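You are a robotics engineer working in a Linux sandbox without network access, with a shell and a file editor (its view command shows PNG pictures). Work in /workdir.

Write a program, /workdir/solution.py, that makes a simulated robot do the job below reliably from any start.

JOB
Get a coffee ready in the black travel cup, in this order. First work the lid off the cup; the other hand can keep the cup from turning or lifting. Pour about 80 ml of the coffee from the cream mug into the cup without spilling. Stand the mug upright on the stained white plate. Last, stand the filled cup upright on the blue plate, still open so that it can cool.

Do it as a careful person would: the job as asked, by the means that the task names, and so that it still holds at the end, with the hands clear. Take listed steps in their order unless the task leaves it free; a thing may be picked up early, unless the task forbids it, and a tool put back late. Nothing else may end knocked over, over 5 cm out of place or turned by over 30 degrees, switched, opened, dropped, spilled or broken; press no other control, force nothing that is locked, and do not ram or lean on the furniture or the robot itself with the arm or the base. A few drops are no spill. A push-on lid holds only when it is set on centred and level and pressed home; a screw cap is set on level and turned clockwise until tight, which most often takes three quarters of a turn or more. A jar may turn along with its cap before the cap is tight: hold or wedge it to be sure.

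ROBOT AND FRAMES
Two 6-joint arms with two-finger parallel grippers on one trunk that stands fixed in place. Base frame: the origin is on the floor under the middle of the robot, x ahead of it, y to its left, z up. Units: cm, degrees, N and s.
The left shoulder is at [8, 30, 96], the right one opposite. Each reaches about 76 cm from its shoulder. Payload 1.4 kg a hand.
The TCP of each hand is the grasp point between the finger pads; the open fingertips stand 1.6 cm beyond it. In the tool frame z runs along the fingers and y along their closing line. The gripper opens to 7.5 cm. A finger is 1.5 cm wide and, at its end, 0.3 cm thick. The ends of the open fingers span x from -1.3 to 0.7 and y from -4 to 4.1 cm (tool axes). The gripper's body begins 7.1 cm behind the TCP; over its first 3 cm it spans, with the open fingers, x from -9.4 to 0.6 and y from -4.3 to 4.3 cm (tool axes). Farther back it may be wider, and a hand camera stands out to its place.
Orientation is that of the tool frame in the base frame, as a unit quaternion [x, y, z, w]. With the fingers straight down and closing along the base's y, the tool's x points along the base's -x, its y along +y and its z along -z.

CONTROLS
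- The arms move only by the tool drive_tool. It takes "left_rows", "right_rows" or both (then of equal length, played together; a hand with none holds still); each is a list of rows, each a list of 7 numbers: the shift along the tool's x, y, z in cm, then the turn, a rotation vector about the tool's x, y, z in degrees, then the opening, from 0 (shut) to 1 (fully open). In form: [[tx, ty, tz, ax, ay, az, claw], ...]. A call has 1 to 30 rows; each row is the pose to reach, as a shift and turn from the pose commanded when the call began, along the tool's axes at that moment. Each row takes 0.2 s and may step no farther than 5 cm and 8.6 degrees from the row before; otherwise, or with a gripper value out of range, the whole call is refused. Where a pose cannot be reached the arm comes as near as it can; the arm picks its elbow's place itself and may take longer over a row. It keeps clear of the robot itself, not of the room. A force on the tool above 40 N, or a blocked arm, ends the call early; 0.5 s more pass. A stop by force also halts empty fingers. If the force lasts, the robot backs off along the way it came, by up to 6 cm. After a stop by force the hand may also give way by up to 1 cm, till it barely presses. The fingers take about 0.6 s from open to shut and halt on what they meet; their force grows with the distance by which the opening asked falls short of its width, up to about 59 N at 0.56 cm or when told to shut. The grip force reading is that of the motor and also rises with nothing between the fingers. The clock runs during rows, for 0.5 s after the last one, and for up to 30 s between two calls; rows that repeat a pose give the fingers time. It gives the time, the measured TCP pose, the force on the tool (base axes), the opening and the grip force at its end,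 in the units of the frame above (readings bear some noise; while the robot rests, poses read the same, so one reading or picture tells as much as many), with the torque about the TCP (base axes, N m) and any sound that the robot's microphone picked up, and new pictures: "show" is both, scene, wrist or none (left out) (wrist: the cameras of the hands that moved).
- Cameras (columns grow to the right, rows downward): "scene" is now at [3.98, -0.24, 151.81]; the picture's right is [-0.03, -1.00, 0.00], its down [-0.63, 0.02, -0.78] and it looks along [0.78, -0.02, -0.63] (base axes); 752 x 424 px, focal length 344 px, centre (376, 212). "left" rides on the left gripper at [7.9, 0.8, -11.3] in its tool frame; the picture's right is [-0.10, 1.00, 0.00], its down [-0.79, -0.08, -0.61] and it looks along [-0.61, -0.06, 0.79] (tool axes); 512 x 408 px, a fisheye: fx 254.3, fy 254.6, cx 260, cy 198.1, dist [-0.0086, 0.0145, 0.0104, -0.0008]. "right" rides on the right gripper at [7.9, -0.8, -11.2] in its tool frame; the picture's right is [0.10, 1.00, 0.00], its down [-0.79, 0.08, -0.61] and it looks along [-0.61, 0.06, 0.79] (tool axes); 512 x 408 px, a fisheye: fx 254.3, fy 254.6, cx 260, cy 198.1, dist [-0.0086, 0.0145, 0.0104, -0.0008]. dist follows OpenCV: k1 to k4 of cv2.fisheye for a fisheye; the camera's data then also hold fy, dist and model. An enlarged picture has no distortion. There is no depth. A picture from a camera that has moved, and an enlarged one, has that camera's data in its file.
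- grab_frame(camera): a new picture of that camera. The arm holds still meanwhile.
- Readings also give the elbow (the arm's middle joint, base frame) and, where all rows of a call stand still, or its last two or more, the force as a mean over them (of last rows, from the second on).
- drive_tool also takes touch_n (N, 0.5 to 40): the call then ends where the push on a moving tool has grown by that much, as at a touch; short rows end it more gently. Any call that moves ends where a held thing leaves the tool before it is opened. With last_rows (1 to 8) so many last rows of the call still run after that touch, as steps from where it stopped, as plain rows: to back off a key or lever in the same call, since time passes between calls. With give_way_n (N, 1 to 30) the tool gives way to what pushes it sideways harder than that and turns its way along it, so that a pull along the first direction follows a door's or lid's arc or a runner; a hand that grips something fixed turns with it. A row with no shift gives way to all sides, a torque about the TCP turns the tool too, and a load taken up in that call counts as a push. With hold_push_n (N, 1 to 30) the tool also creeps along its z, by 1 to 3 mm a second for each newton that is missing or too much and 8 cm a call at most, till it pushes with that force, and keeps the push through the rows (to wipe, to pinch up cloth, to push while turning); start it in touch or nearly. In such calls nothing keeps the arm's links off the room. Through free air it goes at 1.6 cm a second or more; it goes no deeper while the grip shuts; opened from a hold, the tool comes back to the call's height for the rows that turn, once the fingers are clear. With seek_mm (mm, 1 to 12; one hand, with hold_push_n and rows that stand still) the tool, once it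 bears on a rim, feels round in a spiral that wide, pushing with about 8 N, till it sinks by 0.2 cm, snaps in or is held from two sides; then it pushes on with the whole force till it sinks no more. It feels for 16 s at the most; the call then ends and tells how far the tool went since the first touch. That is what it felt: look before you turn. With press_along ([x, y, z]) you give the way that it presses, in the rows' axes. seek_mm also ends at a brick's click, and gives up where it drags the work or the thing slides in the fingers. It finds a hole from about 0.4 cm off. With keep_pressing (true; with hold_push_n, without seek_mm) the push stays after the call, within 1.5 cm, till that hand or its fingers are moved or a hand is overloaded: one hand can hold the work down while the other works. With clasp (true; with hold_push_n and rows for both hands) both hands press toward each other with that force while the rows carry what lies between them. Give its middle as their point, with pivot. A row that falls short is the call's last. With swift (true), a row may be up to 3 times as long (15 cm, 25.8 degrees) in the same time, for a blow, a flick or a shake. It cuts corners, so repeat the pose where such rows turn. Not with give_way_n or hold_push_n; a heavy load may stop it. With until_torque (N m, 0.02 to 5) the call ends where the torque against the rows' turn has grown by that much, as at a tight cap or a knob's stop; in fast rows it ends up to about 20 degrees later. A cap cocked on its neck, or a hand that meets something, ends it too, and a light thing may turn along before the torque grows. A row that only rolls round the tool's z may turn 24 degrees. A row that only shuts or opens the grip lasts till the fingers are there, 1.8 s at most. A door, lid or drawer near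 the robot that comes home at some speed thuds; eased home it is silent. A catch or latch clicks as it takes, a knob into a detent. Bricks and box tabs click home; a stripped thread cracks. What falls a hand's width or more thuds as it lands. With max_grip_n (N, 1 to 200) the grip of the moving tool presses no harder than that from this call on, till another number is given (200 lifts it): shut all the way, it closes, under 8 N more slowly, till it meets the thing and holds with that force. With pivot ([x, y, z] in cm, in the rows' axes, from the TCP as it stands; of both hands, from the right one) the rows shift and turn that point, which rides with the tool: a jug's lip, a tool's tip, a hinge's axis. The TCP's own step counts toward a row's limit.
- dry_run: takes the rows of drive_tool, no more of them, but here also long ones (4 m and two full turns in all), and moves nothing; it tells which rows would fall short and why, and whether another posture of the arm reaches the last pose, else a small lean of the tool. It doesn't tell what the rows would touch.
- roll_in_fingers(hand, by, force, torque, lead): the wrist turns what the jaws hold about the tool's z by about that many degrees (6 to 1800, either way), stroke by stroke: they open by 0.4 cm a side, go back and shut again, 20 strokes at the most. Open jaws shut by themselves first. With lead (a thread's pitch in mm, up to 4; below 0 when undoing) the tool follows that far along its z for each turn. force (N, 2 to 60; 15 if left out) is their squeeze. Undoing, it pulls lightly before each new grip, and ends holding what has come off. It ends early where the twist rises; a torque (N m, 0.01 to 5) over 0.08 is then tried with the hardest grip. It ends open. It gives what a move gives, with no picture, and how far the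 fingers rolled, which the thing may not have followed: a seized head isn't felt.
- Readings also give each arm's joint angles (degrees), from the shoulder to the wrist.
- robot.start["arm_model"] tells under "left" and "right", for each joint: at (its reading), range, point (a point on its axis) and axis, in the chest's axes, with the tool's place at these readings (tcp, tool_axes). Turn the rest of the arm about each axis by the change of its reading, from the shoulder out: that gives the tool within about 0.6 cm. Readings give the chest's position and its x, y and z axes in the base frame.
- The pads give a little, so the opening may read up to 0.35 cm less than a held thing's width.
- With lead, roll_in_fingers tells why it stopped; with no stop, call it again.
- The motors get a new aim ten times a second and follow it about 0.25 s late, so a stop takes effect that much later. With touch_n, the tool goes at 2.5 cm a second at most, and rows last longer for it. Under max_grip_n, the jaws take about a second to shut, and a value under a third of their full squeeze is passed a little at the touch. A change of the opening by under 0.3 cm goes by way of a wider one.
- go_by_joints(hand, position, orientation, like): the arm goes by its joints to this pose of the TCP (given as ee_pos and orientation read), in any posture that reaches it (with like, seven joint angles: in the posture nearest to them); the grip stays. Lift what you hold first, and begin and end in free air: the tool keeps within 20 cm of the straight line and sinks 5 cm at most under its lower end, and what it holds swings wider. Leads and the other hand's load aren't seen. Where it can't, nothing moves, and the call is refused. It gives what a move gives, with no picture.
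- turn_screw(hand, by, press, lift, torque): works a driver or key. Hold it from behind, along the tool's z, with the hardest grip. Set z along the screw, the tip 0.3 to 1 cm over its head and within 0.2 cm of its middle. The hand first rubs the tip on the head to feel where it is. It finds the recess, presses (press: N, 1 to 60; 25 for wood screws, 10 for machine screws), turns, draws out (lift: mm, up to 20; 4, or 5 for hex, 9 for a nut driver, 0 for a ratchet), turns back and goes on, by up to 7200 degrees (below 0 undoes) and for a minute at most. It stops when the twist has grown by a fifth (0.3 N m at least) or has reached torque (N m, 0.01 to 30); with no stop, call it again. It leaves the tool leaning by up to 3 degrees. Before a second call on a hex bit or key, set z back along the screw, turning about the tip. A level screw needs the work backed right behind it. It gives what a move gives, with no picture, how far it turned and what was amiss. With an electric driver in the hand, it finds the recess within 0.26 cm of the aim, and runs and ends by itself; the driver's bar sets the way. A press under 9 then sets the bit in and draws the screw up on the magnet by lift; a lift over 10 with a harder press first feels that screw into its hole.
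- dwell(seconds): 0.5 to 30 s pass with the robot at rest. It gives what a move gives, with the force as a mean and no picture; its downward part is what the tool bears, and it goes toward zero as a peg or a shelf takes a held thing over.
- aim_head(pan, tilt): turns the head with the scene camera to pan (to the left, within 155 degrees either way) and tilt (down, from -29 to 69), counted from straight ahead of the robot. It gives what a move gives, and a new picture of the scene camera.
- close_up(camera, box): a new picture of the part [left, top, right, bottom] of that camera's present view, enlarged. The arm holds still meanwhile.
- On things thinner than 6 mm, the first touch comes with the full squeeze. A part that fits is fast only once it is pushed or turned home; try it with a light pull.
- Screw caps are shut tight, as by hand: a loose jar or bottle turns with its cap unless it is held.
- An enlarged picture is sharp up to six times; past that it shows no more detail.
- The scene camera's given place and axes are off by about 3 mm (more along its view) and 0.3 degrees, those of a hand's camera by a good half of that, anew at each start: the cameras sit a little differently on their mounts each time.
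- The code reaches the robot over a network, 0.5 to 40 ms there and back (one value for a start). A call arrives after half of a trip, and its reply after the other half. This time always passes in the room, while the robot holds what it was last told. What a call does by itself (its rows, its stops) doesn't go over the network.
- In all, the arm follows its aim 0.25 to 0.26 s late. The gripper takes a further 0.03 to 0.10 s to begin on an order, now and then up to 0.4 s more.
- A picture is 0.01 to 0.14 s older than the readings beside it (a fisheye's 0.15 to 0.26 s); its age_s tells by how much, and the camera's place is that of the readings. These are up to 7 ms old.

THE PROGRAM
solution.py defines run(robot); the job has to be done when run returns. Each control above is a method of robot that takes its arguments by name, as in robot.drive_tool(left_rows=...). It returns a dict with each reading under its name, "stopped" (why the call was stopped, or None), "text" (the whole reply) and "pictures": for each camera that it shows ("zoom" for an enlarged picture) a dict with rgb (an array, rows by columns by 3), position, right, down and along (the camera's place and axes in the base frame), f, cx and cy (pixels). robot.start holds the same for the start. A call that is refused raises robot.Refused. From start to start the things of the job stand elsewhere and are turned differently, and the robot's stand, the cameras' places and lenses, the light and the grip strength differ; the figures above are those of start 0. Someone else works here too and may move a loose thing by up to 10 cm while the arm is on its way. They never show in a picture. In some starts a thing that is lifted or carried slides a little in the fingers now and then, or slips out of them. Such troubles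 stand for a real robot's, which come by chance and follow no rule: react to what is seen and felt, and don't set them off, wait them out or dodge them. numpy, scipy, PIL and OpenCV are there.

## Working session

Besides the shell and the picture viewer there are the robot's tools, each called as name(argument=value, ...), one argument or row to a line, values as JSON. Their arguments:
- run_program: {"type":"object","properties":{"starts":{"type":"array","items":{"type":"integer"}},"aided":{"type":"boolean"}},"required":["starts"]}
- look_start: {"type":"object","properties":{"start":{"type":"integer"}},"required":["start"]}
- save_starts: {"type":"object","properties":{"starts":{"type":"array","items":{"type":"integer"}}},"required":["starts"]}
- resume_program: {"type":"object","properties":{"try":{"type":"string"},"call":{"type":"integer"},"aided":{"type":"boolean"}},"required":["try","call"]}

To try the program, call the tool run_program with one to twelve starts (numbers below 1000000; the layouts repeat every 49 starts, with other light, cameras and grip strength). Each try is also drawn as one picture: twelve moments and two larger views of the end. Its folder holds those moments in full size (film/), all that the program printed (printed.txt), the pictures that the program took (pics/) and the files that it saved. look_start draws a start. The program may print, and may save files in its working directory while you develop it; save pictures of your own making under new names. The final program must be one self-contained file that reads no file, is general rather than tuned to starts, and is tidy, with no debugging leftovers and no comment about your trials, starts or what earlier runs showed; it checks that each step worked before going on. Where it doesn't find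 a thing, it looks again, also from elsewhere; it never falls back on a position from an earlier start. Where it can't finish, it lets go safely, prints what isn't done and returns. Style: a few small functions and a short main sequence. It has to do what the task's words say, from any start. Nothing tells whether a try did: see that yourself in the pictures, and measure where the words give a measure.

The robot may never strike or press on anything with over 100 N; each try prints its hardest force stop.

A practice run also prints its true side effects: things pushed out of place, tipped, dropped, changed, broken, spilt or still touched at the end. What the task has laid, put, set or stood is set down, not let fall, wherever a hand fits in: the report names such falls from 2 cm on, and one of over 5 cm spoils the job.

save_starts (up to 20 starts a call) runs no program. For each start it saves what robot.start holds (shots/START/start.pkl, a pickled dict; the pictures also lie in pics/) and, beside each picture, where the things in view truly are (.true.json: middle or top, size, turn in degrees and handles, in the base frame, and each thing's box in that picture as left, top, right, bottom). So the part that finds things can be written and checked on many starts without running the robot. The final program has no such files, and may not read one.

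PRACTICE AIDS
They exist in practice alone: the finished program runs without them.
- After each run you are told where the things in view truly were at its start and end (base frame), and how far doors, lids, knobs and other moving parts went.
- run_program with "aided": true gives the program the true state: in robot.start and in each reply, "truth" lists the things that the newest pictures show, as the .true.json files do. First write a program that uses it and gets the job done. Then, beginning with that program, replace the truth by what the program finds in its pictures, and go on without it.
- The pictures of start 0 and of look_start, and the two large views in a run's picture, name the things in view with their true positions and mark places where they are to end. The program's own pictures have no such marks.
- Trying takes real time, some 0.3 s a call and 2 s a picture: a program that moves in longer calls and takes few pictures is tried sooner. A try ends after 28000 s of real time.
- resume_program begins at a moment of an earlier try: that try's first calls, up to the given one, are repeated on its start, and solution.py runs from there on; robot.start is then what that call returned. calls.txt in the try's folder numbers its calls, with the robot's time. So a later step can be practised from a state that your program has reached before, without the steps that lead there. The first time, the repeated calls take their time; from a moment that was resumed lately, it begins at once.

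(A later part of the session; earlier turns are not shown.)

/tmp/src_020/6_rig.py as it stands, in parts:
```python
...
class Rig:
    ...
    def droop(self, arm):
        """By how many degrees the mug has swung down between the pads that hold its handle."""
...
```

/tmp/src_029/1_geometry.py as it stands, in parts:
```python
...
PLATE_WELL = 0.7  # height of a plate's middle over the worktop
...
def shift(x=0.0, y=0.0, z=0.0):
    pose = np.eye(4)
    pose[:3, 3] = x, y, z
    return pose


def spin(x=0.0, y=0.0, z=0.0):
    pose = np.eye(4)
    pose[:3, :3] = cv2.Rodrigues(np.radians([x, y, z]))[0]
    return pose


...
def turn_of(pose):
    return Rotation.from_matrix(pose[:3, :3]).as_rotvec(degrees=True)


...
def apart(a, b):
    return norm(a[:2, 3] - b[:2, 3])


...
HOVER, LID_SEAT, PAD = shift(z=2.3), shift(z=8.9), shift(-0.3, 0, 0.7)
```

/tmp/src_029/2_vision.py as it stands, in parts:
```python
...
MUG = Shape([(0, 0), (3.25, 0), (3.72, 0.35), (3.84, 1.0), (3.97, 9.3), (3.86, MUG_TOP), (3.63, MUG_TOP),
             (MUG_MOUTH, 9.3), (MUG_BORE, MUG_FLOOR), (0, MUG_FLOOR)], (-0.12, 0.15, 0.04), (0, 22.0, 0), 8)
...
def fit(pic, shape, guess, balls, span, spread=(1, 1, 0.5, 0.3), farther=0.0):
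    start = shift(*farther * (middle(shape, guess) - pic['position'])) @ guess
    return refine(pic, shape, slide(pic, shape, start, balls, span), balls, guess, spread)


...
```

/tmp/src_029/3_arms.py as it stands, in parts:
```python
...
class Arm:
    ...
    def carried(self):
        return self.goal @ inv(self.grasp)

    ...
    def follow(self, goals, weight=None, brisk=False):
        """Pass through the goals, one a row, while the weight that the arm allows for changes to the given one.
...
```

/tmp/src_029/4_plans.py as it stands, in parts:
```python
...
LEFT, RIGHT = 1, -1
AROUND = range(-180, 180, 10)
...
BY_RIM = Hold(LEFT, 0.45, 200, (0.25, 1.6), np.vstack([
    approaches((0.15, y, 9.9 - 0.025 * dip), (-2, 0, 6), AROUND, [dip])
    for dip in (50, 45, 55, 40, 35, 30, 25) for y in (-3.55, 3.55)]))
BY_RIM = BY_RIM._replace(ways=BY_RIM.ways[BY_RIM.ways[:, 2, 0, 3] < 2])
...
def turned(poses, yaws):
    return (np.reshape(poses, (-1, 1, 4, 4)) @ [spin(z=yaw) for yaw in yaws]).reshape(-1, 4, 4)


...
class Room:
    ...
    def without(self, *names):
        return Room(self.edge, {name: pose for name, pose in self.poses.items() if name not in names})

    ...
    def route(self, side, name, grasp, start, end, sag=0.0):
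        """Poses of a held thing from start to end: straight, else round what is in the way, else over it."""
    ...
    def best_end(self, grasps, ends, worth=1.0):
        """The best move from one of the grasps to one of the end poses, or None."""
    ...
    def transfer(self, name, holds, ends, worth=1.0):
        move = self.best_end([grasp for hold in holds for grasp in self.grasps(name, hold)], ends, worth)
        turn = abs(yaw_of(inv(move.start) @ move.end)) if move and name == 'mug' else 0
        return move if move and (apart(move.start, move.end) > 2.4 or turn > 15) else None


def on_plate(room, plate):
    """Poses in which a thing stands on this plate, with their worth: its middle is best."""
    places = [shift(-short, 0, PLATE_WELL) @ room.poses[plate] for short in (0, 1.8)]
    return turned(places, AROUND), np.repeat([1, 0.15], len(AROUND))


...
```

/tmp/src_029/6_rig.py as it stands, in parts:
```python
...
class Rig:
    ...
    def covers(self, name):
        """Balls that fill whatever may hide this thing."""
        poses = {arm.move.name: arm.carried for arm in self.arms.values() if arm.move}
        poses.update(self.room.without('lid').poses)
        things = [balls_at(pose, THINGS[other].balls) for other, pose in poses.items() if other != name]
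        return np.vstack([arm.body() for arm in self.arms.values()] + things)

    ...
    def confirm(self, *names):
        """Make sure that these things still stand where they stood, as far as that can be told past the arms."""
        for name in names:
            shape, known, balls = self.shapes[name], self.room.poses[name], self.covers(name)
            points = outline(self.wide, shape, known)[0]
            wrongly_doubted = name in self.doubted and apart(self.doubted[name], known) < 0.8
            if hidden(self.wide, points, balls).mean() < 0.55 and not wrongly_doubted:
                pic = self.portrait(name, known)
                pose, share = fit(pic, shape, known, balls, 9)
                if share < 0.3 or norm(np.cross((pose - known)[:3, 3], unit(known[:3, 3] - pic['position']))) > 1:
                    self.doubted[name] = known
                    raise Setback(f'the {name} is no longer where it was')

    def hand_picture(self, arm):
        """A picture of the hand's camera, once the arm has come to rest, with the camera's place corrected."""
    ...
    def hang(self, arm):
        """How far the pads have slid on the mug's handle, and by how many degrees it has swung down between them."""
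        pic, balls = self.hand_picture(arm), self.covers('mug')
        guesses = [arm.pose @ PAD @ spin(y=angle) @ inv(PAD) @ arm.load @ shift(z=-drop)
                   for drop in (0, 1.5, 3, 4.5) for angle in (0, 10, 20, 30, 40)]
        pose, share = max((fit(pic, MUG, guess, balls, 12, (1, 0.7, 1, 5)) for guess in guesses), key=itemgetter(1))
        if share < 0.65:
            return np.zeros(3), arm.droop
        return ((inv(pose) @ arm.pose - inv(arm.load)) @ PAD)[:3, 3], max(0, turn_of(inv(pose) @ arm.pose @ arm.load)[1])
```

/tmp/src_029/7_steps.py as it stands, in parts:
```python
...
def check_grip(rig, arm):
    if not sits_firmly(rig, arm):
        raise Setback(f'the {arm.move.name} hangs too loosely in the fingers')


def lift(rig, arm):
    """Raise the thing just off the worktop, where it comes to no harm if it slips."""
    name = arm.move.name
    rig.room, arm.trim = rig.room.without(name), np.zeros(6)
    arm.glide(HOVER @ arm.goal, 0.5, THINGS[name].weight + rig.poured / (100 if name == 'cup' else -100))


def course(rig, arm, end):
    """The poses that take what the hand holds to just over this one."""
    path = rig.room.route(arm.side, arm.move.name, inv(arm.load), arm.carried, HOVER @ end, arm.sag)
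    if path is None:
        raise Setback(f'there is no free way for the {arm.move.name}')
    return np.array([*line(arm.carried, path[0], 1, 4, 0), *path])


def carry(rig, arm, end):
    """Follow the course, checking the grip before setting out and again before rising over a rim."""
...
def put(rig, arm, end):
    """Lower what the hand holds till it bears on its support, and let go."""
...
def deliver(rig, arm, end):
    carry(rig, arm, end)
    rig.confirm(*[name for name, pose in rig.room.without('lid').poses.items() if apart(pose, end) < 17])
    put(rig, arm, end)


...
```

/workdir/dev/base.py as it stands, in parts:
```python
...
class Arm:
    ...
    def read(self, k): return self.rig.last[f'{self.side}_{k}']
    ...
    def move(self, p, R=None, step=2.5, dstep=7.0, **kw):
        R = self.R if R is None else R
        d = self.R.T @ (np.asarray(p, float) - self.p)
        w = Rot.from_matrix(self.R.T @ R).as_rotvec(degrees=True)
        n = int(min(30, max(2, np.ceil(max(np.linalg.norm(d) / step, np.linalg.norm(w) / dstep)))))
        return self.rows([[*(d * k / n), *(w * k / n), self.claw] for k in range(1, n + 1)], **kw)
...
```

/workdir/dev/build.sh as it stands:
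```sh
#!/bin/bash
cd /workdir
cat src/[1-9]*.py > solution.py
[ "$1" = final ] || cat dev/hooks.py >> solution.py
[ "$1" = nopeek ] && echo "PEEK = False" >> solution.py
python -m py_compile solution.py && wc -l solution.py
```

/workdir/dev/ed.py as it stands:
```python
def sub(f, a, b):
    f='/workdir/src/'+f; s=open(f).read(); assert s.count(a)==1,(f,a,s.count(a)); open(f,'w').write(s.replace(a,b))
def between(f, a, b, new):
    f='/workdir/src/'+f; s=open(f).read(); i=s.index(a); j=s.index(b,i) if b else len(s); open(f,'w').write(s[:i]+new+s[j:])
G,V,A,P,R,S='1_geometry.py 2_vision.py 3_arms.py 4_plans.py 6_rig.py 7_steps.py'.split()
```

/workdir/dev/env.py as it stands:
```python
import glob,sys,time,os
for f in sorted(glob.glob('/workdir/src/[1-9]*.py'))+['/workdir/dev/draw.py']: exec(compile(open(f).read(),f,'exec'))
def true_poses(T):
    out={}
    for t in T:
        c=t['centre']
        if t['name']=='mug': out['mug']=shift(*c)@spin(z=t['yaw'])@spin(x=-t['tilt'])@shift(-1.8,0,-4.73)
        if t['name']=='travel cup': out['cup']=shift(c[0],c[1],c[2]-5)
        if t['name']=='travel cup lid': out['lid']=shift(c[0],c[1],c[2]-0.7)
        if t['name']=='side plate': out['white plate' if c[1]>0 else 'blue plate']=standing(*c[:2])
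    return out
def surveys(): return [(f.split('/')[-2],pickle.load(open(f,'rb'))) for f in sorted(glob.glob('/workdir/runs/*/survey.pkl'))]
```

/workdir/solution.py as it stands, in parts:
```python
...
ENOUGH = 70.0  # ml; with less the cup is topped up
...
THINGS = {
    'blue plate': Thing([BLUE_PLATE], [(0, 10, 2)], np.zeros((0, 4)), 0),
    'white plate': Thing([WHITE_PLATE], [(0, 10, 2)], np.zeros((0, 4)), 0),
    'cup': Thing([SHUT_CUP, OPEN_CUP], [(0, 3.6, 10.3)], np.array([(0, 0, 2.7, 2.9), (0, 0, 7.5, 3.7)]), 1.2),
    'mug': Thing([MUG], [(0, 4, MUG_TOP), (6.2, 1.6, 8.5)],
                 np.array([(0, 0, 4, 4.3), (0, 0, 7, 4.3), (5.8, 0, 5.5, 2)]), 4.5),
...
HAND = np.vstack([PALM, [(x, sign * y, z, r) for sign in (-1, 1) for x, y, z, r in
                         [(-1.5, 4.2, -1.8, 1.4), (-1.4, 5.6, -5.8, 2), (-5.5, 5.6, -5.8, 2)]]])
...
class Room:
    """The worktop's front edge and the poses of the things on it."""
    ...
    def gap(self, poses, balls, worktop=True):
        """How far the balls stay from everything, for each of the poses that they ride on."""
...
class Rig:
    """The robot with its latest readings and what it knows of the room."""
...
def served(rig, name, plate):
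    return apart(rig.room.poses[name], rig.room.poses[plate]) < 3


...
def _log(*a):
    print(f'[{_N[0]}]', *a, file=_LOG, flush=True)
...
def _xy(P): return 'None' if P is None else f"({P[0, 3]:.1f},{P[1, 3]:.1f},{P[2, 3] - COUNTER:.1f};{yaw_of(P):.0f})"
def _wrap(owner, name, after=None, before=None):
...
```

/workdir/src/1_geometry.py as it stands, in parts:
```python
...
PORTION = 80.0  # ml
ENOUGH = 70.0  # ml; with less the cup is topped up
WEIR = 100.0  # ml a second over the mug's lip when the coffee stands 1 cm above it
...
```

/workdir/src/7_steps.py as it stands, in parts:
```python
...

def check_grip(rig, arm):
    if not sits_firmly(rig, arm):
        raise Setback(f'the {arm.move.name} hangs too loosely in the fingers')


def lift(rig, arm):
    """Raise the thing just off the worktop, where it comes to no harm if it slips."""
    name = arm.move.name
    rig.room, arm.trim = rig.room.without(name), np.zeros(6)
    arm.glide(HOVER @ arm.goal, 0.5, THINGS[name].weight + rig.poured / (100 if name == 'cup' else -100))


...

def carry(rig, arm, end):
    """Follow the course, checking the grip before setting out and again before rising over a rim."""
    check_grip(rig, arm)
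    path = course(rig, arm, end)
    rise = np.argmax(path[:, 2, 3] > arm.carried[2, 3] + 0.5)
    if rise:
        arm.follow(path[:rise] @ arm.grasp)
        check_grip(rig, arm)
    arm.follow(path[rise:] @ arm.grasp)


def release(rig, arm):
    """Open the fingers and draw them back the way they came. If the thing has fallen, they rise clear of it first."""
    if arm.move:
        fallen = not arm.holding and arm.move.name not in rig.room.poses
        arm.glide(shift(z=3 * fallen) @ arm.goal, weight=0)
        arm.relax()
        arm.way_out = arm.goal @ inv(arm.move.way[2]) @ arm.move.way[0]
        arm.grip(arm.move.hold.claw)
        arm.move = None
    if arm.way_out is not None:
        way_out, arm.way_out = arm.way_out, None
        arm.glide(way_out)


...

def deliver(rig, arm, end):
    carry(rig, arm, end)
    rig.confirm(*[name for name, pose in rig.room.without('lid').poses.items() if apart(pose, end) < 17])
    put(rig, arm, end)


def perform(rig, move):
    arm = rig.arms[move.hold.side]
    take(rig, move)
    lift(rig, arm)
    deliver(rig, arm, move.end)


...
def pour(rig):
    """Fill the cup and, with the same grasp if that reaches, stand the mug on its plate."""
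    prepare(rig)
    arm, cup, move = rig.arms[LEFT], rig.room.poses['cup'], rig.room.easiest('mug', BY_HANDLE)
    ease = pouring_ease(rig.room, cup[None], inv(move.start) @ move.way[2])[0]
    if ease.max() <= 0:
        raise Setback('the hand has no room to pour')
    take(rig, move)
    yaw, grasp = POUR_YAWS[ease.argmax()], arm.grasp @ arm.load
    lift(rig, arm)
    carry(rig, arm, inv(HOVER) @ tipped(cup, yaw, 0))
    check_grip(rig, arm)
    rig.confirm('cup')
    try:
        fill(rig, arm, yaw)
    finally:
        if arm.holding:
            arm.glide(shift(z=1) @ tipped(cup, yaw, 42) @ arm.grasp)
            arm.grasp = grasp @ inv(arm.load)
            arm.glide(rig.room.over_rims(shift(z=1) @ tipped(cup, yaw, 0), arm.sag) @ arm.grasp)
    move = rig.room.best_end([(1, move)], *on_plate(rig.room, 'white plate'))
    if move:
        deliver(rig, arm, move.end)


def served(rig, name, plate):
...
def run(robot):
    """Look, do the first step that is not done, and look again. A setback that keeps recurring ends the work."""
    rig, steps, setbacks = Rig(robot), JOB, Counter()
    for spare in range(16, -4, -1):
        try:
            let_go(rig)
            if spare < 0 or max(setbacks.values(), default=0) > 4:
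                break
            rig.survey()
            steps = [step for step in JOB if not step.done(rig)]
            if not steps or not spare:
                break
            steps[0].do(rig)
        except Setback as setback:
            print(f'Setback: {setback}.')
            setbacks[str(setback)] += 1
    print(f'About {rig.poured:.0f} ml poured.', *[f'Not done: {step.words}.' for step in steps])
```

```bash
cd /workdir && cat dev/ed.py && python - <<'E'
exec(open('dev/ed.py').read())
sub(G,"ENOUGH = 70.0","ENOUGH = 73.0")
sub(R,"share < 0.3 or","share < 0.36 or")
between(R,"        pic, balls = self.hand_picture(arm), self.covers('mug')\n","\n\n",'''        def droop(mug):
            return turn_of(inv(mug) @ arm.pose @ arm.load)[1]

        pic, balls = self.hand_picture(arm), self.covers('mug')
        guesses = [arm.pose @ PAD @ spin(y=angle) @ inv(PAD) @ arm.load @ shift(z=-drop)
                   for drop in (0, 1.5, 3, 4.5) for angle in (0, 10, 20, 30, 40)]
        fits = [fit(pic, MUG, guess, balls, 12, (1, 0.7, 1, 5)) for guess in guesses]
        pose, share = max(fits, key=lambda f: f[1] - 0.004 * abs(droop(f[0])))
        if share < 0.65:
            return np.zeros(3), arm.droop
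        return ((inv(pose) @ arm.pose - inv(arm.load)) @ PAD)[:3, 3], max(0, droop(pose))''')
E
tail -22 src/6_rig.py; cat dev/p2.py
```

```text
def sub(f, a, b):
    f='/workdir/src/'+f; s=open(f).read(); assert s.count(a)==1,(f,a,s.count(a)); open(f,'w').write(s.replace(a,b))
def between(f, a, b, new):
    f='/workdir/src/'+f; s=open(f).read(); i=s.index(a); j=s.index(b,i) if b else len(s); open(f,'w').write(s[:i]+new+s[j:])
G,V,A,P,R,S='1_geometry.py 2_vision.py 3_arms.py 4_plans.py 6_rig.py 7_steps.py'.split()
        fits = [fit(pic, shape, expected, balls, span, (2, 2, 2, 5), farther)
                for span, farther in [(9, 0), *product([45], (-0.12, -0.06, 0, 0.06, 0.12))]]
        pose, share = max(fits, key=lambda f: f[1] - 0.02 * norm(middle(shape, f[0]) - middle(shape, expected)))
        if share < 0.45:
            raise Setback(f'the {name} is not where the hand expects it')
        return pose

    def hang(self, arm):
        """How far the pads have slid on the mug's handle, and by how many degrees it has swung down between them."""
        def droop(mug):
            return turn_of(inv(mug) @ arm.pose @ arm.load)[1]

        pic, balls = self.hand_picture(arm), self.covers('mug')
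        guesses = [arm.pose @ PAD @ spin(y=angle) @ inv(PAD) @ arm.load @ shift(z=-drop)
                   for drop in (0, 1.5, 3, 4.5) for angle in (0, 10, 20, 30, 40)]
        fits = [fit(pic, MUG, guess, balls, 12, (1, 0.7, 1, 5)) for guess in guesses]
        pose, share = max(fits, key=lambda f: f[1] - 0.004 * abs(droop(f[0])))
        if share < 0.65:
            return np.zeros(3), arm.droop
        return ((inv(pose) @ arm.pose - inv(arm.load)) @ PAD)[:3, 3], max(0, droop(pose))


exec(open('/workdir/dev/env.py').read())
sys.path.insert(0,'/workdir/dev'); from layouts import layout
def room_of(i):
    l=layout(i)
    return Room(l['edge'],{'cup':standing(*l['cup']),'mug':standing(*l['mug']),'white plate':standing(*l['white']),'blue plate':standing(*l['blue'])})
def hd(P): return f"h{yaw_of(P@spin(y=-90)):.0f}/d{tilt_of(P)-90:.0f}"
def xy(P): return f"({P[0,3]:.0f},{P[1,3]:.0f},{yaw_of(P):.0f})"
def rt(R,r):
    d=norm(r[:,:2,3]-R.poses['lid'][:2,3],axis=1); return f"[z{r[:,2,3].max()-COUNTER:.1f} lid{d.min():.0f}]"
nr=np.random.default_rng(1)
def noisy(m): return shift(*nr.normal(0,0.6,2))@m.end@spin(z=nr.normal(0,8) if m.hold.ways is BY_RIM.ways else 0)
def sim(R):
    out=[]
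    try:
        for shut in (True,False):
            for k in range(5):
                m=preparation(R,shut)
                if not m: break
                out.append(f"{m.name}{'RL'[m.hold.side>0] if m.hold.ways is BY_RIM.ways else ''}{xy(m.start)}>{xy(m.end)}{hd(m.way[2])}"); R=R.having(**{m.name:R.resting(m.name,noisy(m))})
            else: raise Setback('loop')
            if shut:
                e=opening_ease(R,R.poses['cup'][None])[0]; a,b=np.unravel_index(e.argmax(),e.shape)
                if e.max()<=0: raise Setback('open')
                g=shift(z=-8.9)@BY_LID.ways[b,2]; L=lid_place(R,g)
                out.append(f"open{e.max():.1f} {hd(BY_WAIST.ways[a,2])} {hd(g)} lid{xy(L@g)}t{tilt_of(L):.0f}"); R=R.having(lid=R.resting('lid',shift(*nr.normal(0,1,2))@L))
        if not R.grasps('mug',BY_HANDLE): raise Setback('handle')
        e,m=max(R.grasps('mug',BY_HANDLE),key=lambda g:g[0]); pe=pouring_ease(R,R.poses['cup'][None],inv(m.start)@m.way[2])[0]; out.append(f'handle{e:.1f} {hd(m.way[2])} pour{pe.max():.1f}@{POUR_YAWS[pe.argmax()]}')
        if pe.max()<=0: raise Setback('pour')
        g=inv(m.start)@m.way[2]; T=tipped(R.poses['cup'],POUR_YAWS[pe.argmax()],0)
        r=R.route(LEFT,'mug',g,HOVER@m.start,T)
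        if r is None: raise Setback('route')
        out.append(rt(R,r))
        m2=R.without('white plate').best_end([(1,m)],turned(shift(z=PLATE_WELL)@R.poses['white plate'],AROUND))
        r=m2 and R.route(LEFT,'mug',g,shift(z=1)@T,HOVER@m2.end)
        out.append('REGRASP' if r is None else rt(R,r))
        for n,p,h in (('mug','white plate',BY_HANDLE),('cup','blue plate',BY_TOP)):
            m=R.without(p).transfer(n,[h],turned(shift(z=PLATE_WELL)@R.poses[p],AROUND))
            if not m: raise Setback('plate '+n)
            R=R.having(**{n:m.end}); out.append(hd(m.end@inv(m.start)@m.way[2]))
    except Setback as s: return False,out+['FAIL '+str(s)]
    return True,out
if len(sys.argv)==1:
    for i in range(20):
        t=time.time(); ok,out=sim(room_of(i)); print(i,*out,round(time.time()-t,1))
else:
    rng=np.random.default_rng(int(sys.argv[1])); N=int(sys.argv[2]); bad=0
    for k in range(N):
        for _ in range(10000):
            U=rng.uniform; e=rng.choice([31.8,36.8,46.8,51.8],p=[.15,.4,.25,.2]); dy=rng.choice([21.5,26.5,31.5,31.5,36.5])
            R=Room(e,{'cup':standing(e+U(3.7,28.4),dy+U(-40,-23)),'mug':standing(e+U(4,27),dy+U(-29,-12),U(-180,180)),'white plate':standing(e+U(9,16),dy+U(0,13)),'blue plate':standing(e+U(8,24),dy+U(-66,-49))})
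            if norm(apply(R.poses['mug'],[7.2,0,0])[:2]-[8,30])>66 or any(norm(R.poses[n][:2,3]-[8,-30])>66 for n in ('cup','blue plate')): continue
            n=rng.choice(list(R.poses)); a=U(0,6.3); d=U(0,float(sys.argv[3]))
            R.poses[n]=shift(d*np.cos(a),d*np.sin(a))@R.poses[n]
            if R.poses[n][0,3]>R.edge+THINGS[n].posts[0][1]*0.8 and all(apart(q,p)>THINGS[n].posts[0][1]+THINGS[o].posts[0][1]+5 for o,p in R.poses.items() for n,q in R.poses.items() if o!=n): break
        ok,out=sim(R); bad+=not ok
        if not ok: print(k%20,R.edge,*[o[0]+xy(p) for o,p in R.poses.items()],*out)
    print('bad',bad,'of',N)
```

```bash
cd /workdir && python - <<'E'
exec(open('dev/ed.py').read())
between(S,"def carry(rig, arm, end):","def release",'''def carry(rig, arm, end):
    """Follow the course. Check the grip before rising over a rim, and the things near the end before and after."""
    check_grip(rig, arm)
    path = course(rig, arm, end)
    near = [name for name, pose in rig.room.without('lid').poses.items() if apart(pose, end) < 17]
    rise = np.argmax(path[:, 2, 3] > arm.carried[2, 3] + 0.5)
    if rise:
        arm.follow(path[:rise] @ arm.grasp)
        check_grip(rig, arm)
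    rig.confirm(*near)
    arm.follow(path[rise:] @ arm.grasp)
    rig.confirm(*near)


''')
between(S,"def deliver(rig, arm, end):","def perform","")
sub(S,'''    lift(rig, arm)
    deliver(rig, arm, move.end)
''','''    lift(rig, arm)
    carry(rig, arm, move.end)
    put(rig, arm, move.end)
''')
sub(S,'''    if move:
        deliver(rig, arm, move.end)
''','''    if move:
        carry(rig, arm, move.end)
        put(rig, arm, move.end)
''')
sub(S,'''    check_grip(rig, arm)
    rig.confirm('cup')
    try:''','''    check_grip(rig, arm)
    try:''')
sub(S,"        except Setback as setback:","        except (Setback, ValueError, cv2.error) as setback:")
s=open('dev/p2.py').read()
s=s.replace("m2=R.without('white plate').best_end([(1,m)],turned(shift(z=PLATE_WELL)@R.poses['white plate'],AROUND))","m2=R.without('mug').best_end([(1,m)],*on_plate(R,'white plate'))")
s=s.replace("m=R.without(p).transfer(n,[h],turned(shift(z=PLATE_WELL)@R.poses[p],AROUND))","m=m2 if n=='mug' and r is not None else R.transfer(n,[h,BY_RIM][:1+(n=='mug')],*on_plate(R,p))")
s=s.replace("r=R.route(LEFT,'mug',g,HOVER@m.start,T)","r=R.route(LEFT,'mug',g,HOVER@m.start,T,1)").replace("R.route(LEFT,'mug',g,shift(z=1)@T,HOVER@m2.end)","R.route(LEFT,'mug',g,shift(z=1)@T,HOVER@m2.end,1)")
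open('dev/p2.py','w').write(s)
E
grep -n deliver src/*.py; export OMP_NUM_THREADS=1; (timeout 560 python dev/p2.py 101 70 0 > /tmp/p2a.txt 2>&1 &) ; timeout 560 python dev/p2.py 102 70 10 > /tmp/p2b.txt 2>&1; sleep 10; cut -c1-260 /tmp/p2a.txt /tmp/p2b.txt
```

```text
bad 0 of 70
1 51.8 c(63,-1,0) m(77,13,111) w(65,39,0) b(69,-28,0) cup(63,-1,0)>(57,-9,0)h10/d25 FAIL the mug is out of reach
bad 1 of 70
```

```bash
cd /workdir && dev/build.sh nopeek && cat > dev/fake.py <<'E'

# practice only: falsify what the program believes, as if a thing had been moved after the survey
_RNG, _FAKES, _LATE = [], [0], [False]
def _fake(r, rig):
    if not _RNG: _RNG.append(np.random.default_rng(int(abs(rig.robot.start['pictures']['scene']['rgb'].sum())) % 100000))
    rng = _RNG[0]
    if _FAKES[0] >= 3 or rng.random() > 0.6: return
    if rig.poured < ENOUGH: name = rng.choice(['cup', 'cup', 'mug'] if rig.shut else ['mug', 'mug', 'cup', 'white plate'])
    elif not served(rig, 'cup', 'blue plate'): name = rng.choice(['cup', 'blue plate'])
    else: return
    for _ in range(100):
        a, d = rng.uniform(0, 6.28), rng.uniform(3, 10); P = shift(d * np.cos(a), d * np.sin(a)) @ rig.room.poses[name]; rad = THINGS[name].posts[0][1]
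        if rig.room.edge + rad < P[0, 3] < min(72, rig.room.edge + 27) and all(apart(P, q) > rad + THINGS[o].posts[0][1] + 4 for o, q in rig.room.poses.items() if o != name):
            _LATE[0] = name if 'plate' not in name and rng.random() < 0.5 else False
            _log('FAKE', name, _xy(rig.room.poses[name]), '>', _xy(P), 'late', _LATE[0]); _LATE[1:] = [rig.room.poses[name]]; rig.room.poses[str(name)] = P; _FAKES[0] += 1; return
_wrap(Rig, 'survey', _fake)
_confirm, _take = Rig.confirm, take
def take(rig, move):
    late = _LATE[0] == move.name and Room(np.inf, {move.name: _LATE[1]}).gap(np.array([shift(z=z) @ move.way[0] for z in range(12)]), HAND).min() > 1.5
    _LATE[0] = False
    if late: _log('LATE'); Rig.confirm = lambda *a: None
    try: _take(rig, move)
    finally: Rig.confirm = _confirm
E
cat dev/fake.py >> solution.py; cp -r src /tmp/src_032
```

```text
1367 solution.py
```

run_program(
  starts=[50,51,52,53,55,58,60,61,62,64,66,67],
  aided=true,
)

```text
start 50: the program ran to its end; ended at 423 s after 254 calls; force stops 0; side effects: none; picture: runs/032_start50/film.png
truly, at the start (base frame, cm): travel cup middle [62.2, -15.1, 96.4], turned 100.0 degrees; mug middle [52.9, 8.5, 96.1], turned 81.0 degrees; side plate middle [49.7, 32.8, 92.4], turned 5.0 degrees; side plate middle [46.8, -42.7, 92.4], turned -45.0 degrees; utensil drawer middle [57.6, 21.5, 75.9], slid to 0.0 (shut 0.0, open 38.0); coffee drawer middle [57.6, -43.5, 75.9], slid to 0.0 (shut 0.0, open 38.0); travel cup lid middle [62.2, -15.1, 101.0], turned 100.0 degrees; coffee pod middle [66.5, 30.5, 93.6], turned -90.0 degrees; pod jar middle [69.0, 49.0, 97.5], turned -28.0 degrees; coffee pod middle [74.0, 30.5, 93.6], turned -50.0 degrees;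 food can middle [73.0, 39.0, 96.8], turned -90.0 degrees
truly, at the end (base frame, cm): travel cup middle [47.8, -41.8, 97.0], turned 105.0 degrees; mug middle [48.1, 34.1, 96.8], turned 131.0 degrees; side plate middle [49.7, 32.8, 92.4], turned 5.0 degrees; side plate middle [46.8, -42.7, 92.4], turned -45.0 degrees; travel cup lid middle [58.7, 51.4, 92.1], turned 151.0 degrees
truly, parts that move: utensil drawer slides from 0 (shut) to 380 (open) mm: 0 at the start, 0 to 0 on the way, 0 at the end; coffee drawer slides from 0 (shut) to 380 (open) mm: 0 at the start, 0 to 0 on the way, 0 at the end; cutlery drawer slides from 0 (shut) to 380 (open) mm: 0 at the start, 0 to 0 on the way, 0 at the end
Setback: the cup is no longer where it was.
Setback: the mug is no longer where it was.
About 78 ml poured.

start 51: the program ran to its end; ended at 341 s after 204 calls; force stops 0; side effects: none; picture: runs/032_start51/film.png
truly, at the start (base frame, cm): travel cup middle [60.2, -2.3, 96.4], turned 10.0 degrees; mug middle [38.6, 21.2, 96.1], turned 36.0 degrees; side plate middle [42.3, 45.9, 92.4], turned -171.0 degrees; side plate middle [42.3, -28.2, 92.4], turned -117.0 degrees; utensil drawer middle [52.6, 36.5, 75.9], slid to 0.0 (shut 0.0, open 38.0); coffee pod middle [61.5, 45.5, 93.6], turned -90.0 degrees; dish brush middle [63.5, -48.5, 93.4], turned -90.0 degrees; coffee pod middle [69.0, 45.5, 93.6], turned -50.0 degrees; travel cup lid middle [60.2, -2.3, 101.0], turned 10.0 degrees; coffee drawer middle [52.6, -28.5, 75.9], slid to 0.0 (shut 0.0, open 38.0); cereal bowl middle [74.0, 34.0, 94.8], turned -90.0 degrees; can lid middle [68.0, 54.0, 102.4], turned -90.0 degrees
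truly, at the end (base frame, cm): travel cup middle [53.4, 28.4, 96.4], turned 16.0 degrees; mug middle [38.1, 23.7, 96.1], turned 140.0 degrees; side plate middle [42.3, 45.9, 92.4], turned -171.0 degrees; side plate middle [42.3, -28.2, 92.4], turned -117.0 degrees; travel cup lid middle [53.4, 28.4, 101.0], turned 16.0 degrees; coffee pod middle [61.5, 45.5, 93.6], turned -90.0 degrees; dish brush middle [63.5, -48.5, 93.4], turned -90.0 degrees; pod jar lid middle [64.0, 64.0, 102.8], turned -28.0 degrees; utensil drawer middle [52.6, 36.5, 75.9], slid to 0.0 (shut 0.0, open 38.0); pod jar middle [64.0, 64.0, 97.5], turned -28.0 degrees; can lid middle [68.0, 54.0, 102.4], turned -90.0 degrees
truly, parts that move: utensil drawer slides from 0 (shut) to 380 (open) mm: 0 at the start, 0 to 0 on the way, 0 at the end; coffee drawer slides from 0 (shut) to 380 (open) mm: 0 at the start, 0 to 0 on the way, 0 at the end
Setback: the hands have no room to open the cup.
Setback: the hands have no room to open the cup.
Setback: the mug is no longer where it was.
Setback: the mug is no longer where it was.
Setback: the hands have no room to open the cup.
Setback: the hands have no room to open the cup.
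Setback: the hands have no room to open the cup.
About 0 ml poured. Not done: take the lid off the cup. Not done: pour the coffee. Not done: stand the mug on the white plate. Not done: stand the cup on the blue plate.

start 52: the program ran to its end; ended at 407 s after 240 calls; force stops 0; side effects: none; picture: runs/032_start52/film.png
truly, at the start (base frame, cm): travel cup middle [63.9, -13.4, 96.4], turned 16.0 degrees; mug middle [48.9, 7.3, 96.1], turned -129.0 degrees; side plate middle [48.9, 34.5, 92.4], turned 90.0 degrees; side plate middle [44.7, -35.8, 92.4], turned 94.0 degrees; coffee pod middle [66.5, 30.5, 93.6], turned -90.0 degrees; utensil drawer middle [57.6, 21.5, 75.9], slid to 0.0 (shut 0.0, open 38.0); pod jar lid middle [69.0, 49.0, 102.8], turned -28.0 degrees; can lid middle [73.0, 39.0, 102.4], turned -90.0 degrees; pod jar middle [69.0, 49.0, 97.5], turned -28.0 degrees; food can middle [73.0, 39.0, 96.8], turned -90.0 degrees; coffee drawer middle [57.6, -43.5, 75.9], slid to 0.0 (shut 0.0, open 38.0); coffee pod middle [74.0, 30.5, 93.6], turned -50.0 degrees
truly, at the end (base frame, cm): travel cup middle [44.0, -36.6, 97.0], turned 27.0 degrees; mug middle [47.9, 33.7, 96.8], turned -170.0 degrees; side plate middle [48.9, 34.5, 92.4], turned 90.0 degrees; side plate middle [44.7, -35.8, 92.4], turned 94.0 degrees
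truly, parts that move: utensil drawer slides from 0 (shut) to 380 (open) mm: 0 at the start, 0 to 0 on the way, 0 at the end; coffee drawer slides from 0 (shut) to 380 (open) mm: 0 at the start, 0 to 0 on the way, 0 at the end
Setback: the mug is no longer where it was.
About 83 ml poured.

start 53: the program ran to its end; ended at 467 s after 260 calls; force stops 0; side effects: none; picture: runs/032_start53/film.png
truly, at the start (base frame, cm): travel cup middle [55.9, -7.7, 96.4], turned 83.0 degrees; mug middle [51.0, 8.3, 96.1], turned -5.0 degrees; side plate middle [49.4, 34.5, 92.4], turned -97.0 degrees; side plate middle [53.2, -31.7, 92.4], turned 2.0 degrees; coffee drawer middle [57.6, -33.5, 75.9], slid to 0.0 (shut 0.0, open 38.0); utensil drawer middle [57.6, 31.5, 75.9], slid to 0.0 (shut 0.0, open 38.0); travel cup lid middle [55.9, -7.7, 101.0], turned 83.0 degrees; coffee pod middle [66.5, 40.5, 93.6], turned -90.0 degrees
truly, at the end (base frame, cm): travel cup middle [53.8, -31.4, 97.0], turned 89.0 degrees; mug middle [48.8, 36.9, 96.8], turned 129.0 degrees; side plate middle [49.4, 34.5, 92.4], turned -97.0 degrees; side plate middle [53.2, -31.7, 92.4], turned 2.0 degrees; travel cup lid middle [42.8, -19.3, 92.1], turned 94.0 degrees
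truly, parts that move: coffee drawer slides from 0 (shut) to 380 (open) mm: 0 at the start, 0 to 0 on the way, 0 at the end; utensil drawer slides from 0 (shut) to 380 (open) mm: 0 at the start, 0 to 0 on the way, 0 at the end
Setback: the cup is no longer where it was.
Setback: the cup is no longer where it was.
Setback: the cup is no longer where it was.
About 76 ml poured.

start 55: the program ran to its end; ended at 531 s after 329 calls; force stops 0; side effects: none; picture: runs/032_start55/film.png
truly, at the start (base frame, cm): travel cup middle [62.7, 6.2, 96.4], turned -27.0 degrees; mug middle [45.7, 12.2, 96.1], turned -136.0 degrees; side plate middle [49.1, 38.4, 92.4], turned -176.0 degrees; side plate middle [51.7, -21.9, 92.4], turned -85.0 degrees; coffee drawer middle [57.6, -33.5, 75.9], slid to 0.0 (shut 0.0, open 38.0); utensil drawer middle [57.6, 31.5, 75.9], slid to 0.0 (shut 0.0, open 38.0); travel cup lid middle [62.7, 6.2, 101.0], turned -27.0 degrees; coffee pod middle [66.5, 40.5, 93.6], turned -90.0 degrees
truly, at the end (base frame, cm): travel cup middle [52.0, -21.5, 97.0], turned -28.0 degrees; mug middle [47.8, 38.1, 96.8], turned 172.0 degrees; side plate middle [49.1, 38.4, 92.4], turned -176.0 degrees; side plate middle [51.7, -21.9, 92.4], turned -85.0 degrees; travel cup lid middle [44.6, 53.7, 92.1], turned 5.0 degrees; coffee pod middle [66.5, 40.5, 93.6], turned -90.0 degrees
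truly, parts that move: coffee drawer slides from 0 (shut) to 380 (open) mm: 0 at the start, 0 to 0 on the way, 0 at the end; utensil drawer slides from 0 (shut) to 380 (open) mm: 0 at the start, 0 to 0 on the way, 0 at the end
Setback: the mug is no longer where it was.
About 77 ml poured.

start 58: the program ran to its end; ended at 441 s after 261 calls; force stops 0; side effects: none; picture: runs/032_start58/film.png
truly, at the start (base frame, cm): travel cup middle [59.5, 0.8, 96.4], turned -35.0 degrees; mug middle [42.0, 10.6, 96.1], turned 72.0 degrees; side plate middle [48.9, 34.2, 92.4], turned 105.0 degrees; side plate middle [44.7, -27.1, 92.4], turned -6.0 degrees; utensil drawer middle [57.6, 31.5, 75.9], slid to 0.0 (shut 0.0, open 38.0); coffee pod middle [66.5, 40.5, 93.6], turned -90.0 degrees; travel cup lid middle [59.5, 0.8, 101.0], turned -35.0 degrees
truly, at the end (base frame, cm): travel cup middle [45.4, -26.4, 97.0], turned -30.0 degrees; mug middle [48.0, 35.7, 96.8], turned 158.0 degrees; side plate middle [48.9, 34.2, 92.4], turned 105.0 degrees; side plate middle [44.7, -27.1, 92.4], turned -6.0 degrees
truly, parts that move: utensil drawer slides from 0 (shut) to 380 (open) mm: 0 at the start, 0 to 0 on the way, 0 at the end; coffee drawer slides from 0 (shut) to 380 (open) mm: 0 at the start, 0 to 0 on the way, 0 at the end
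Setback: the cup is no longer where it was.
Setback: the cup is no longer where it was.
Setback: the cup is no longer where it was.
About 79 ml poured.

start 60: the program ran to its end; ended at 412 s after 232 calls; force stops 0; side effects: none; picture: runs/032_start60/film.png
truly, at the start (base frame, cm): travel cup middle [60.6, 8.4, 96.4], turned 162.0 degrees; mug middle [42.1, 10.2, 96.1], turned -70.0 degrees; side plate middle [46.5, 31.8, 92.4], turned 165.0 degrees; side plate middle [57.0, -24.8, 92.4], turned 132.0 degrees; coffee drawer middle [57.6, -33.5, 75.9], slid to 0.0 (shut 0.0, open 38.0); coffee pod middle [66.5, 40.5, 93.6], turned -90.0 degrees
truly, at the end (base frame, cm): travel cup middle [56.9, -25.0, 97.0], turned 137.0 degrees; mug middle [46.3, 31.9, 96.8], turned 166.0 degrees; side plate middle [46.5, 31.8, 92.4], turned 165.0 degrees; side plate middle [57.0, -24.8, 92.4], turned 132.0 degrees; travel cup lid middle [44.1, -16.3, 92.1], turned 137.0 degrees
truly, parts that move: coffee drawer slides from 0 (shut) to 380 (open) mm: 0 at the start, 0 to 0 on the way, 0 at the end; utensil drawer slides from 0 (shut) to 380 (open) mm: 0 at the start, 0 to 0 on the way, 0 at the end
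Setback: the cup is no longer where it was.
About 82 ml poured.

start 61: the program ran to its end; ended at 500 s after 285 calls; force stops 0; side effects: none; picture: runs/032_start61/film.png
truly, at the start (base frame, cm): travel cup middle [51.0, 2.2, 96.4], turned 46.0 degrees; mug middle [67.5, 14.0, 96.1], turned 65.0 degrees; side plate middle [58.0, 39.1, 92.4], turned -9.0 degrees; side plate middle [62.3, -19.9, 92.4], turned -84.0 degrees; coffee drawer middle [67.6, -33.5, 75.9], slid to 0.0 (shut 0.0, open 38.0); travel cup lid middle [51.0, 2.2, 101.0], turned 46.0 degrees; utensil drawer middle [67.6, 31.5, 75.9], slid to 0.0 (shut 0.0, open 38.0)
truly, at the end (base frame, cm): travel cup middle [62.5, -19.7, 97.0], turned 57.0 degrees; mug middle [57.2, 40.7, 96.8], turned 137.0 degrees; side plate middle [58.0, 39.1, 92.4], turned -9.0 degrees; side plate middle [61.7, -20.1, 92.4], turned -92.0 degrees; travel cup lid middle [55.0, 57.5, 92.1], turned 97.0 degrees
truly, parts that move: coffee drawer slides from 0 (shut) to 380 (open) mm: 0 at the start, 0 to 0 on the way, 0 at the end; utensil drawer slides from 0 (shut) to 380 (open) mm: 0 at the start, 0 to 0 on the way, 0 at the end
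Setback: the cup is no longer where it was.
Setback: the cup is no longer where it was.
Setback: the cup is no longer where it was.
Setback: stopped in row 9 (right hand): the held thing left the tool; the commanded pose is now the measured one.
About 81 ml poured.

start 62: the program ran to its end; ended at 414 s after 252 calls; force stops 0; side effects: none; picture: runs/032_start62/film.png
truly, at the start (base frame, cm): travel cup middle [48.5, -1.2, 96.4], turned -40.0 degrees; mug middle [49.4, 12.4, 96.1], turned -138.0 degrees; side plate middle [48.5, 41.7, 92.4], turned -87.0 degrees; side plate middle [54.9, -19.2, 92.4], turned -77.0 degrees; utensil drawer middle [57.6, 31.5, 75.9], slid to 0.0 (shut 0.0, open 38.0); coffee drawer middle [57.6, -33.5, 75.9], slid to 0.0 (shut 0.0, open 38.0); travel cup lid middle [48.5, -1.2, 101.0], turned -40.0 degrees; coffee pod middle [66.5, 40.5, 93.6], turned -90.0 degrees; coffee pod middle [74.0, 40.5, 93.6], turned -50.0 degrees
truly, at the end (base frame, cm): travel cup middle [55.0, -18.2, 97.0], turned -33.0 degrees; mug middle [47.6, 41.3, 96.8], turned 159.0 degrees; side plate middle [48.5, 41.7, 92.4], turned -87.0 degrees; side plate middle [54.9, -19.2, 92.4], turned -77.0 degrees; travel cup lid middle [58.9, 24.6, 92.1], turned 3.0 degrees
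truly, parts that move: utensil drawer slides from 0 (shut) to 380 (open) mm: 0 at the start, 0 to 0 on the way, 0 at the end; coffee drawer slides from 0 (shut) to 380 (open) mm: 0 at the start, 0 to 0 on the way, 0 at the end
Setback: the cup is no longer where it was.
Setback: the mug is no longer where it was.
About 83 ml poured.

start 64: the program ran to its end; ended at 438 s after 246 calls; force stops 0; side effects: none; picture: runs/032_start64/film.png
truly, at the start (base frame, cm): travel cup middle [59.2, 0.2, 96.4], turned 114.0 degrees; mug middle [42.1, 4.9, 96.1], turned -36.0 degrees; side plate middle [43.1, 26.8, 92.4], turned -91.0 degrees; side plate middle [50.3, -27.7, 92.4], turned 52.0 degrees; coffee pod middle [61.5, 35.5, 93.6], turned -90.0 degrees; utensil drawer middle [52.6, 26.5, 75.9], slid to 0.0 (shut 0.0, open 38.0); can lid middle [68.0, 44.0, 102.4], turned -90.0 degrees; coffee pod middle [69.0, 35.5, 93.6], turned -50.0 degrees; food can middle [68.0, 44.0, 96.8], turned -90.0 degrees; pod jar lid middle [64.0, 54.0, 102.8], turned -28.0 degrees; coffee drawer middle [52.6, -38.5, 75.9], slid to 0.0 (shut 0.0, open 38.0); travel cup lid middle [59.2, 0.2, 101.0], turned 114.0 degrees; pod jar middle [64.0, 54.0, 97.5], turned -28.0 degrees; dish brush middle [63.5, -58.5, 93.4], turned -90.0 degrees; cereal bowl middle [74.0, 24.0, 94.8], turned -90.0 degrees
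truly, at the end (base frame, cm): travel cup middle [51.2, -28.2, 97.0], turned 135.0 degrees; mug middle [41.7, 25.5, 96.8], turned -174.0 degrees; side plate middle [43.1, 26.8, 92.4], turned -91.0 degrees; side plate middle [50.3, -27.7, 92.4], turned 52.0 degrees; pod jar lid middle [64.0, 54.0, 102.8], turned -28.0 degrees; coffee pod middle [61.5, 35.5, 93.6], turned -90.0 degrees; pod jar middle [64.0, 54.0, 97.5], turned -28.0 degrees; can lid middle [68.0, 44.0, 102.4], turned -90.0 degrees; dish brush middle [63.5, -58.5, 93.4], turned -90.0 degrees; travel cup lid middle [40.5, 9.1, 92.1], turned -170.0 degrees
truly, parts that move: utensil drawer slides from 0 (shut) to 380 (open) mm: 0 at the start, 0 to 0 on the way, 0 at the end; coffee drawer slides from 0 (shut) to 380 (open) mm: 0 at the start, 0 to 0 on the way, 0 at the end
Setback: the mug is no longer where it was.
About 85 ml poured.

start 66: the program ran to its end; ended at 434 s after 265 calls; force stops 0; side effects: none; picture: runs/032_start66/film.png
truly, at the start (base frame, cm): travel cup middle [55.7, 4.2, 96.4], turned -65.0 degrees; mug middle [43.5, 14.5, 96.1], turned 67.0 degrees; side plate middle [53.0, 33.0, 92.4], turned -90.0 degrees; side plate middle [51.6, -27.4, 92.4], turned -103.0 degrees; utensil drawer middle [57.6, 31.5, 75.9], slid to 0.0 (shut 0.0, open 38.0); coffee drawer middle [57.6, -33.5, 75.9], slid to 0.0 (shut 0.0, open 38.0); coffee pod middle [66.5, 40.5, 93.6], turned -90.0 degrees; travel cup lid middle [55.7, 4.2, 101.0], turned -65.0 degrees; coffee pod middle [74.0, 40.5, 93.6], turned -50.0 degrees
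truly, at the end (base frame, cm): travel cup middle [52.1, -26.4, 97.0], turned -74.0 degrees; mug middle [52.5, 34.0, 96.8], turned 130.0 degrees; side plate middle [53.0, 33.0, 92.4], turned -90.0 degrees; side plate middle [51.6, -27.4, 92.4], turned -103.0 degrees; travel cup lid middle [45.2, 48.8, 92.1], turned -51.0 degrees
truly, parts that move: utensil drawer slides from 0 (shut) to 380 (open) mm: 0 at the start, 0 to 0 on the way, 0 at the end; coffee drawer slides from 0 (shut) to 380 (open) mm: 0 at the start, 0 to 0 on the way, 0 at the end
Setback: stopped in row 16 (left hand): the held thing left the tool; the commanded pose is now the measured one.
Setback: the cup is no longer where it was.
Setback: the cup is no longer where it was.
Setback: the mug is no longer where it was.
About 83 ml poured.

start 67: the program ran to its end; ended at 458 s after 263 calls; force stops 0; side effects: none; picture: runs/032_start67/film.png
truly, at the start (base frame, cm): travel cup middle [54.0, -2.3, 96.4], turned -22.0 degrees; mug middle [55.7, 11.8, 96.1], turned 20.0 degrees; side plate middle [61.2, 34.2, 92.4], turned 81.0 degrees; side plate middle [70.9, -21.3, 92.4], turned -77.0 degrees; utensil drawer middle [67.6, 31.5, 75.9], slid to 0.0 (shut 0.0, open 38.0); coffee drawer middle [67.6, -33.5, 75.9], slid to 0.0 (shut 0.0, open 38.0); travel cup lid middle [54.0, -2.3, 101.0], turned -22.0 degrees; coffee pod middle [76.5, 40.5, 93.6], turned -90.0 degrees
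truly, at the end (base frame, cm): travel cup middle [71.4, -21.5, 97.0], turned 27.0 degrees; mug middle [59.5, 34.4, 96.8], turned 142.0 degrees; side plate middle [61.2, 34.2, 92.4], turned 81.0 degrees; side plate middle [70.9, -21.3, 92.4], turned -77.0 degrees; travel cup lid middle [53.5, 51.0, 92.1], turned 76.0 degrees
truly, parts that move: utensil drawer slides from 0 (shut) to 380 (open) mm: 0 at the start, 0 to 0 on the way, 0 at the end; coffee drawer slides from 0 (shut) to 380 (open) mm: 0 at the start, 0 to 0 on the way, 0 at the end
Setback: the cup is no longer where it was.
Setback: the cup is no longer where it was.
Setback: the cup is no longer where it was.
About 78 ml poured.
```

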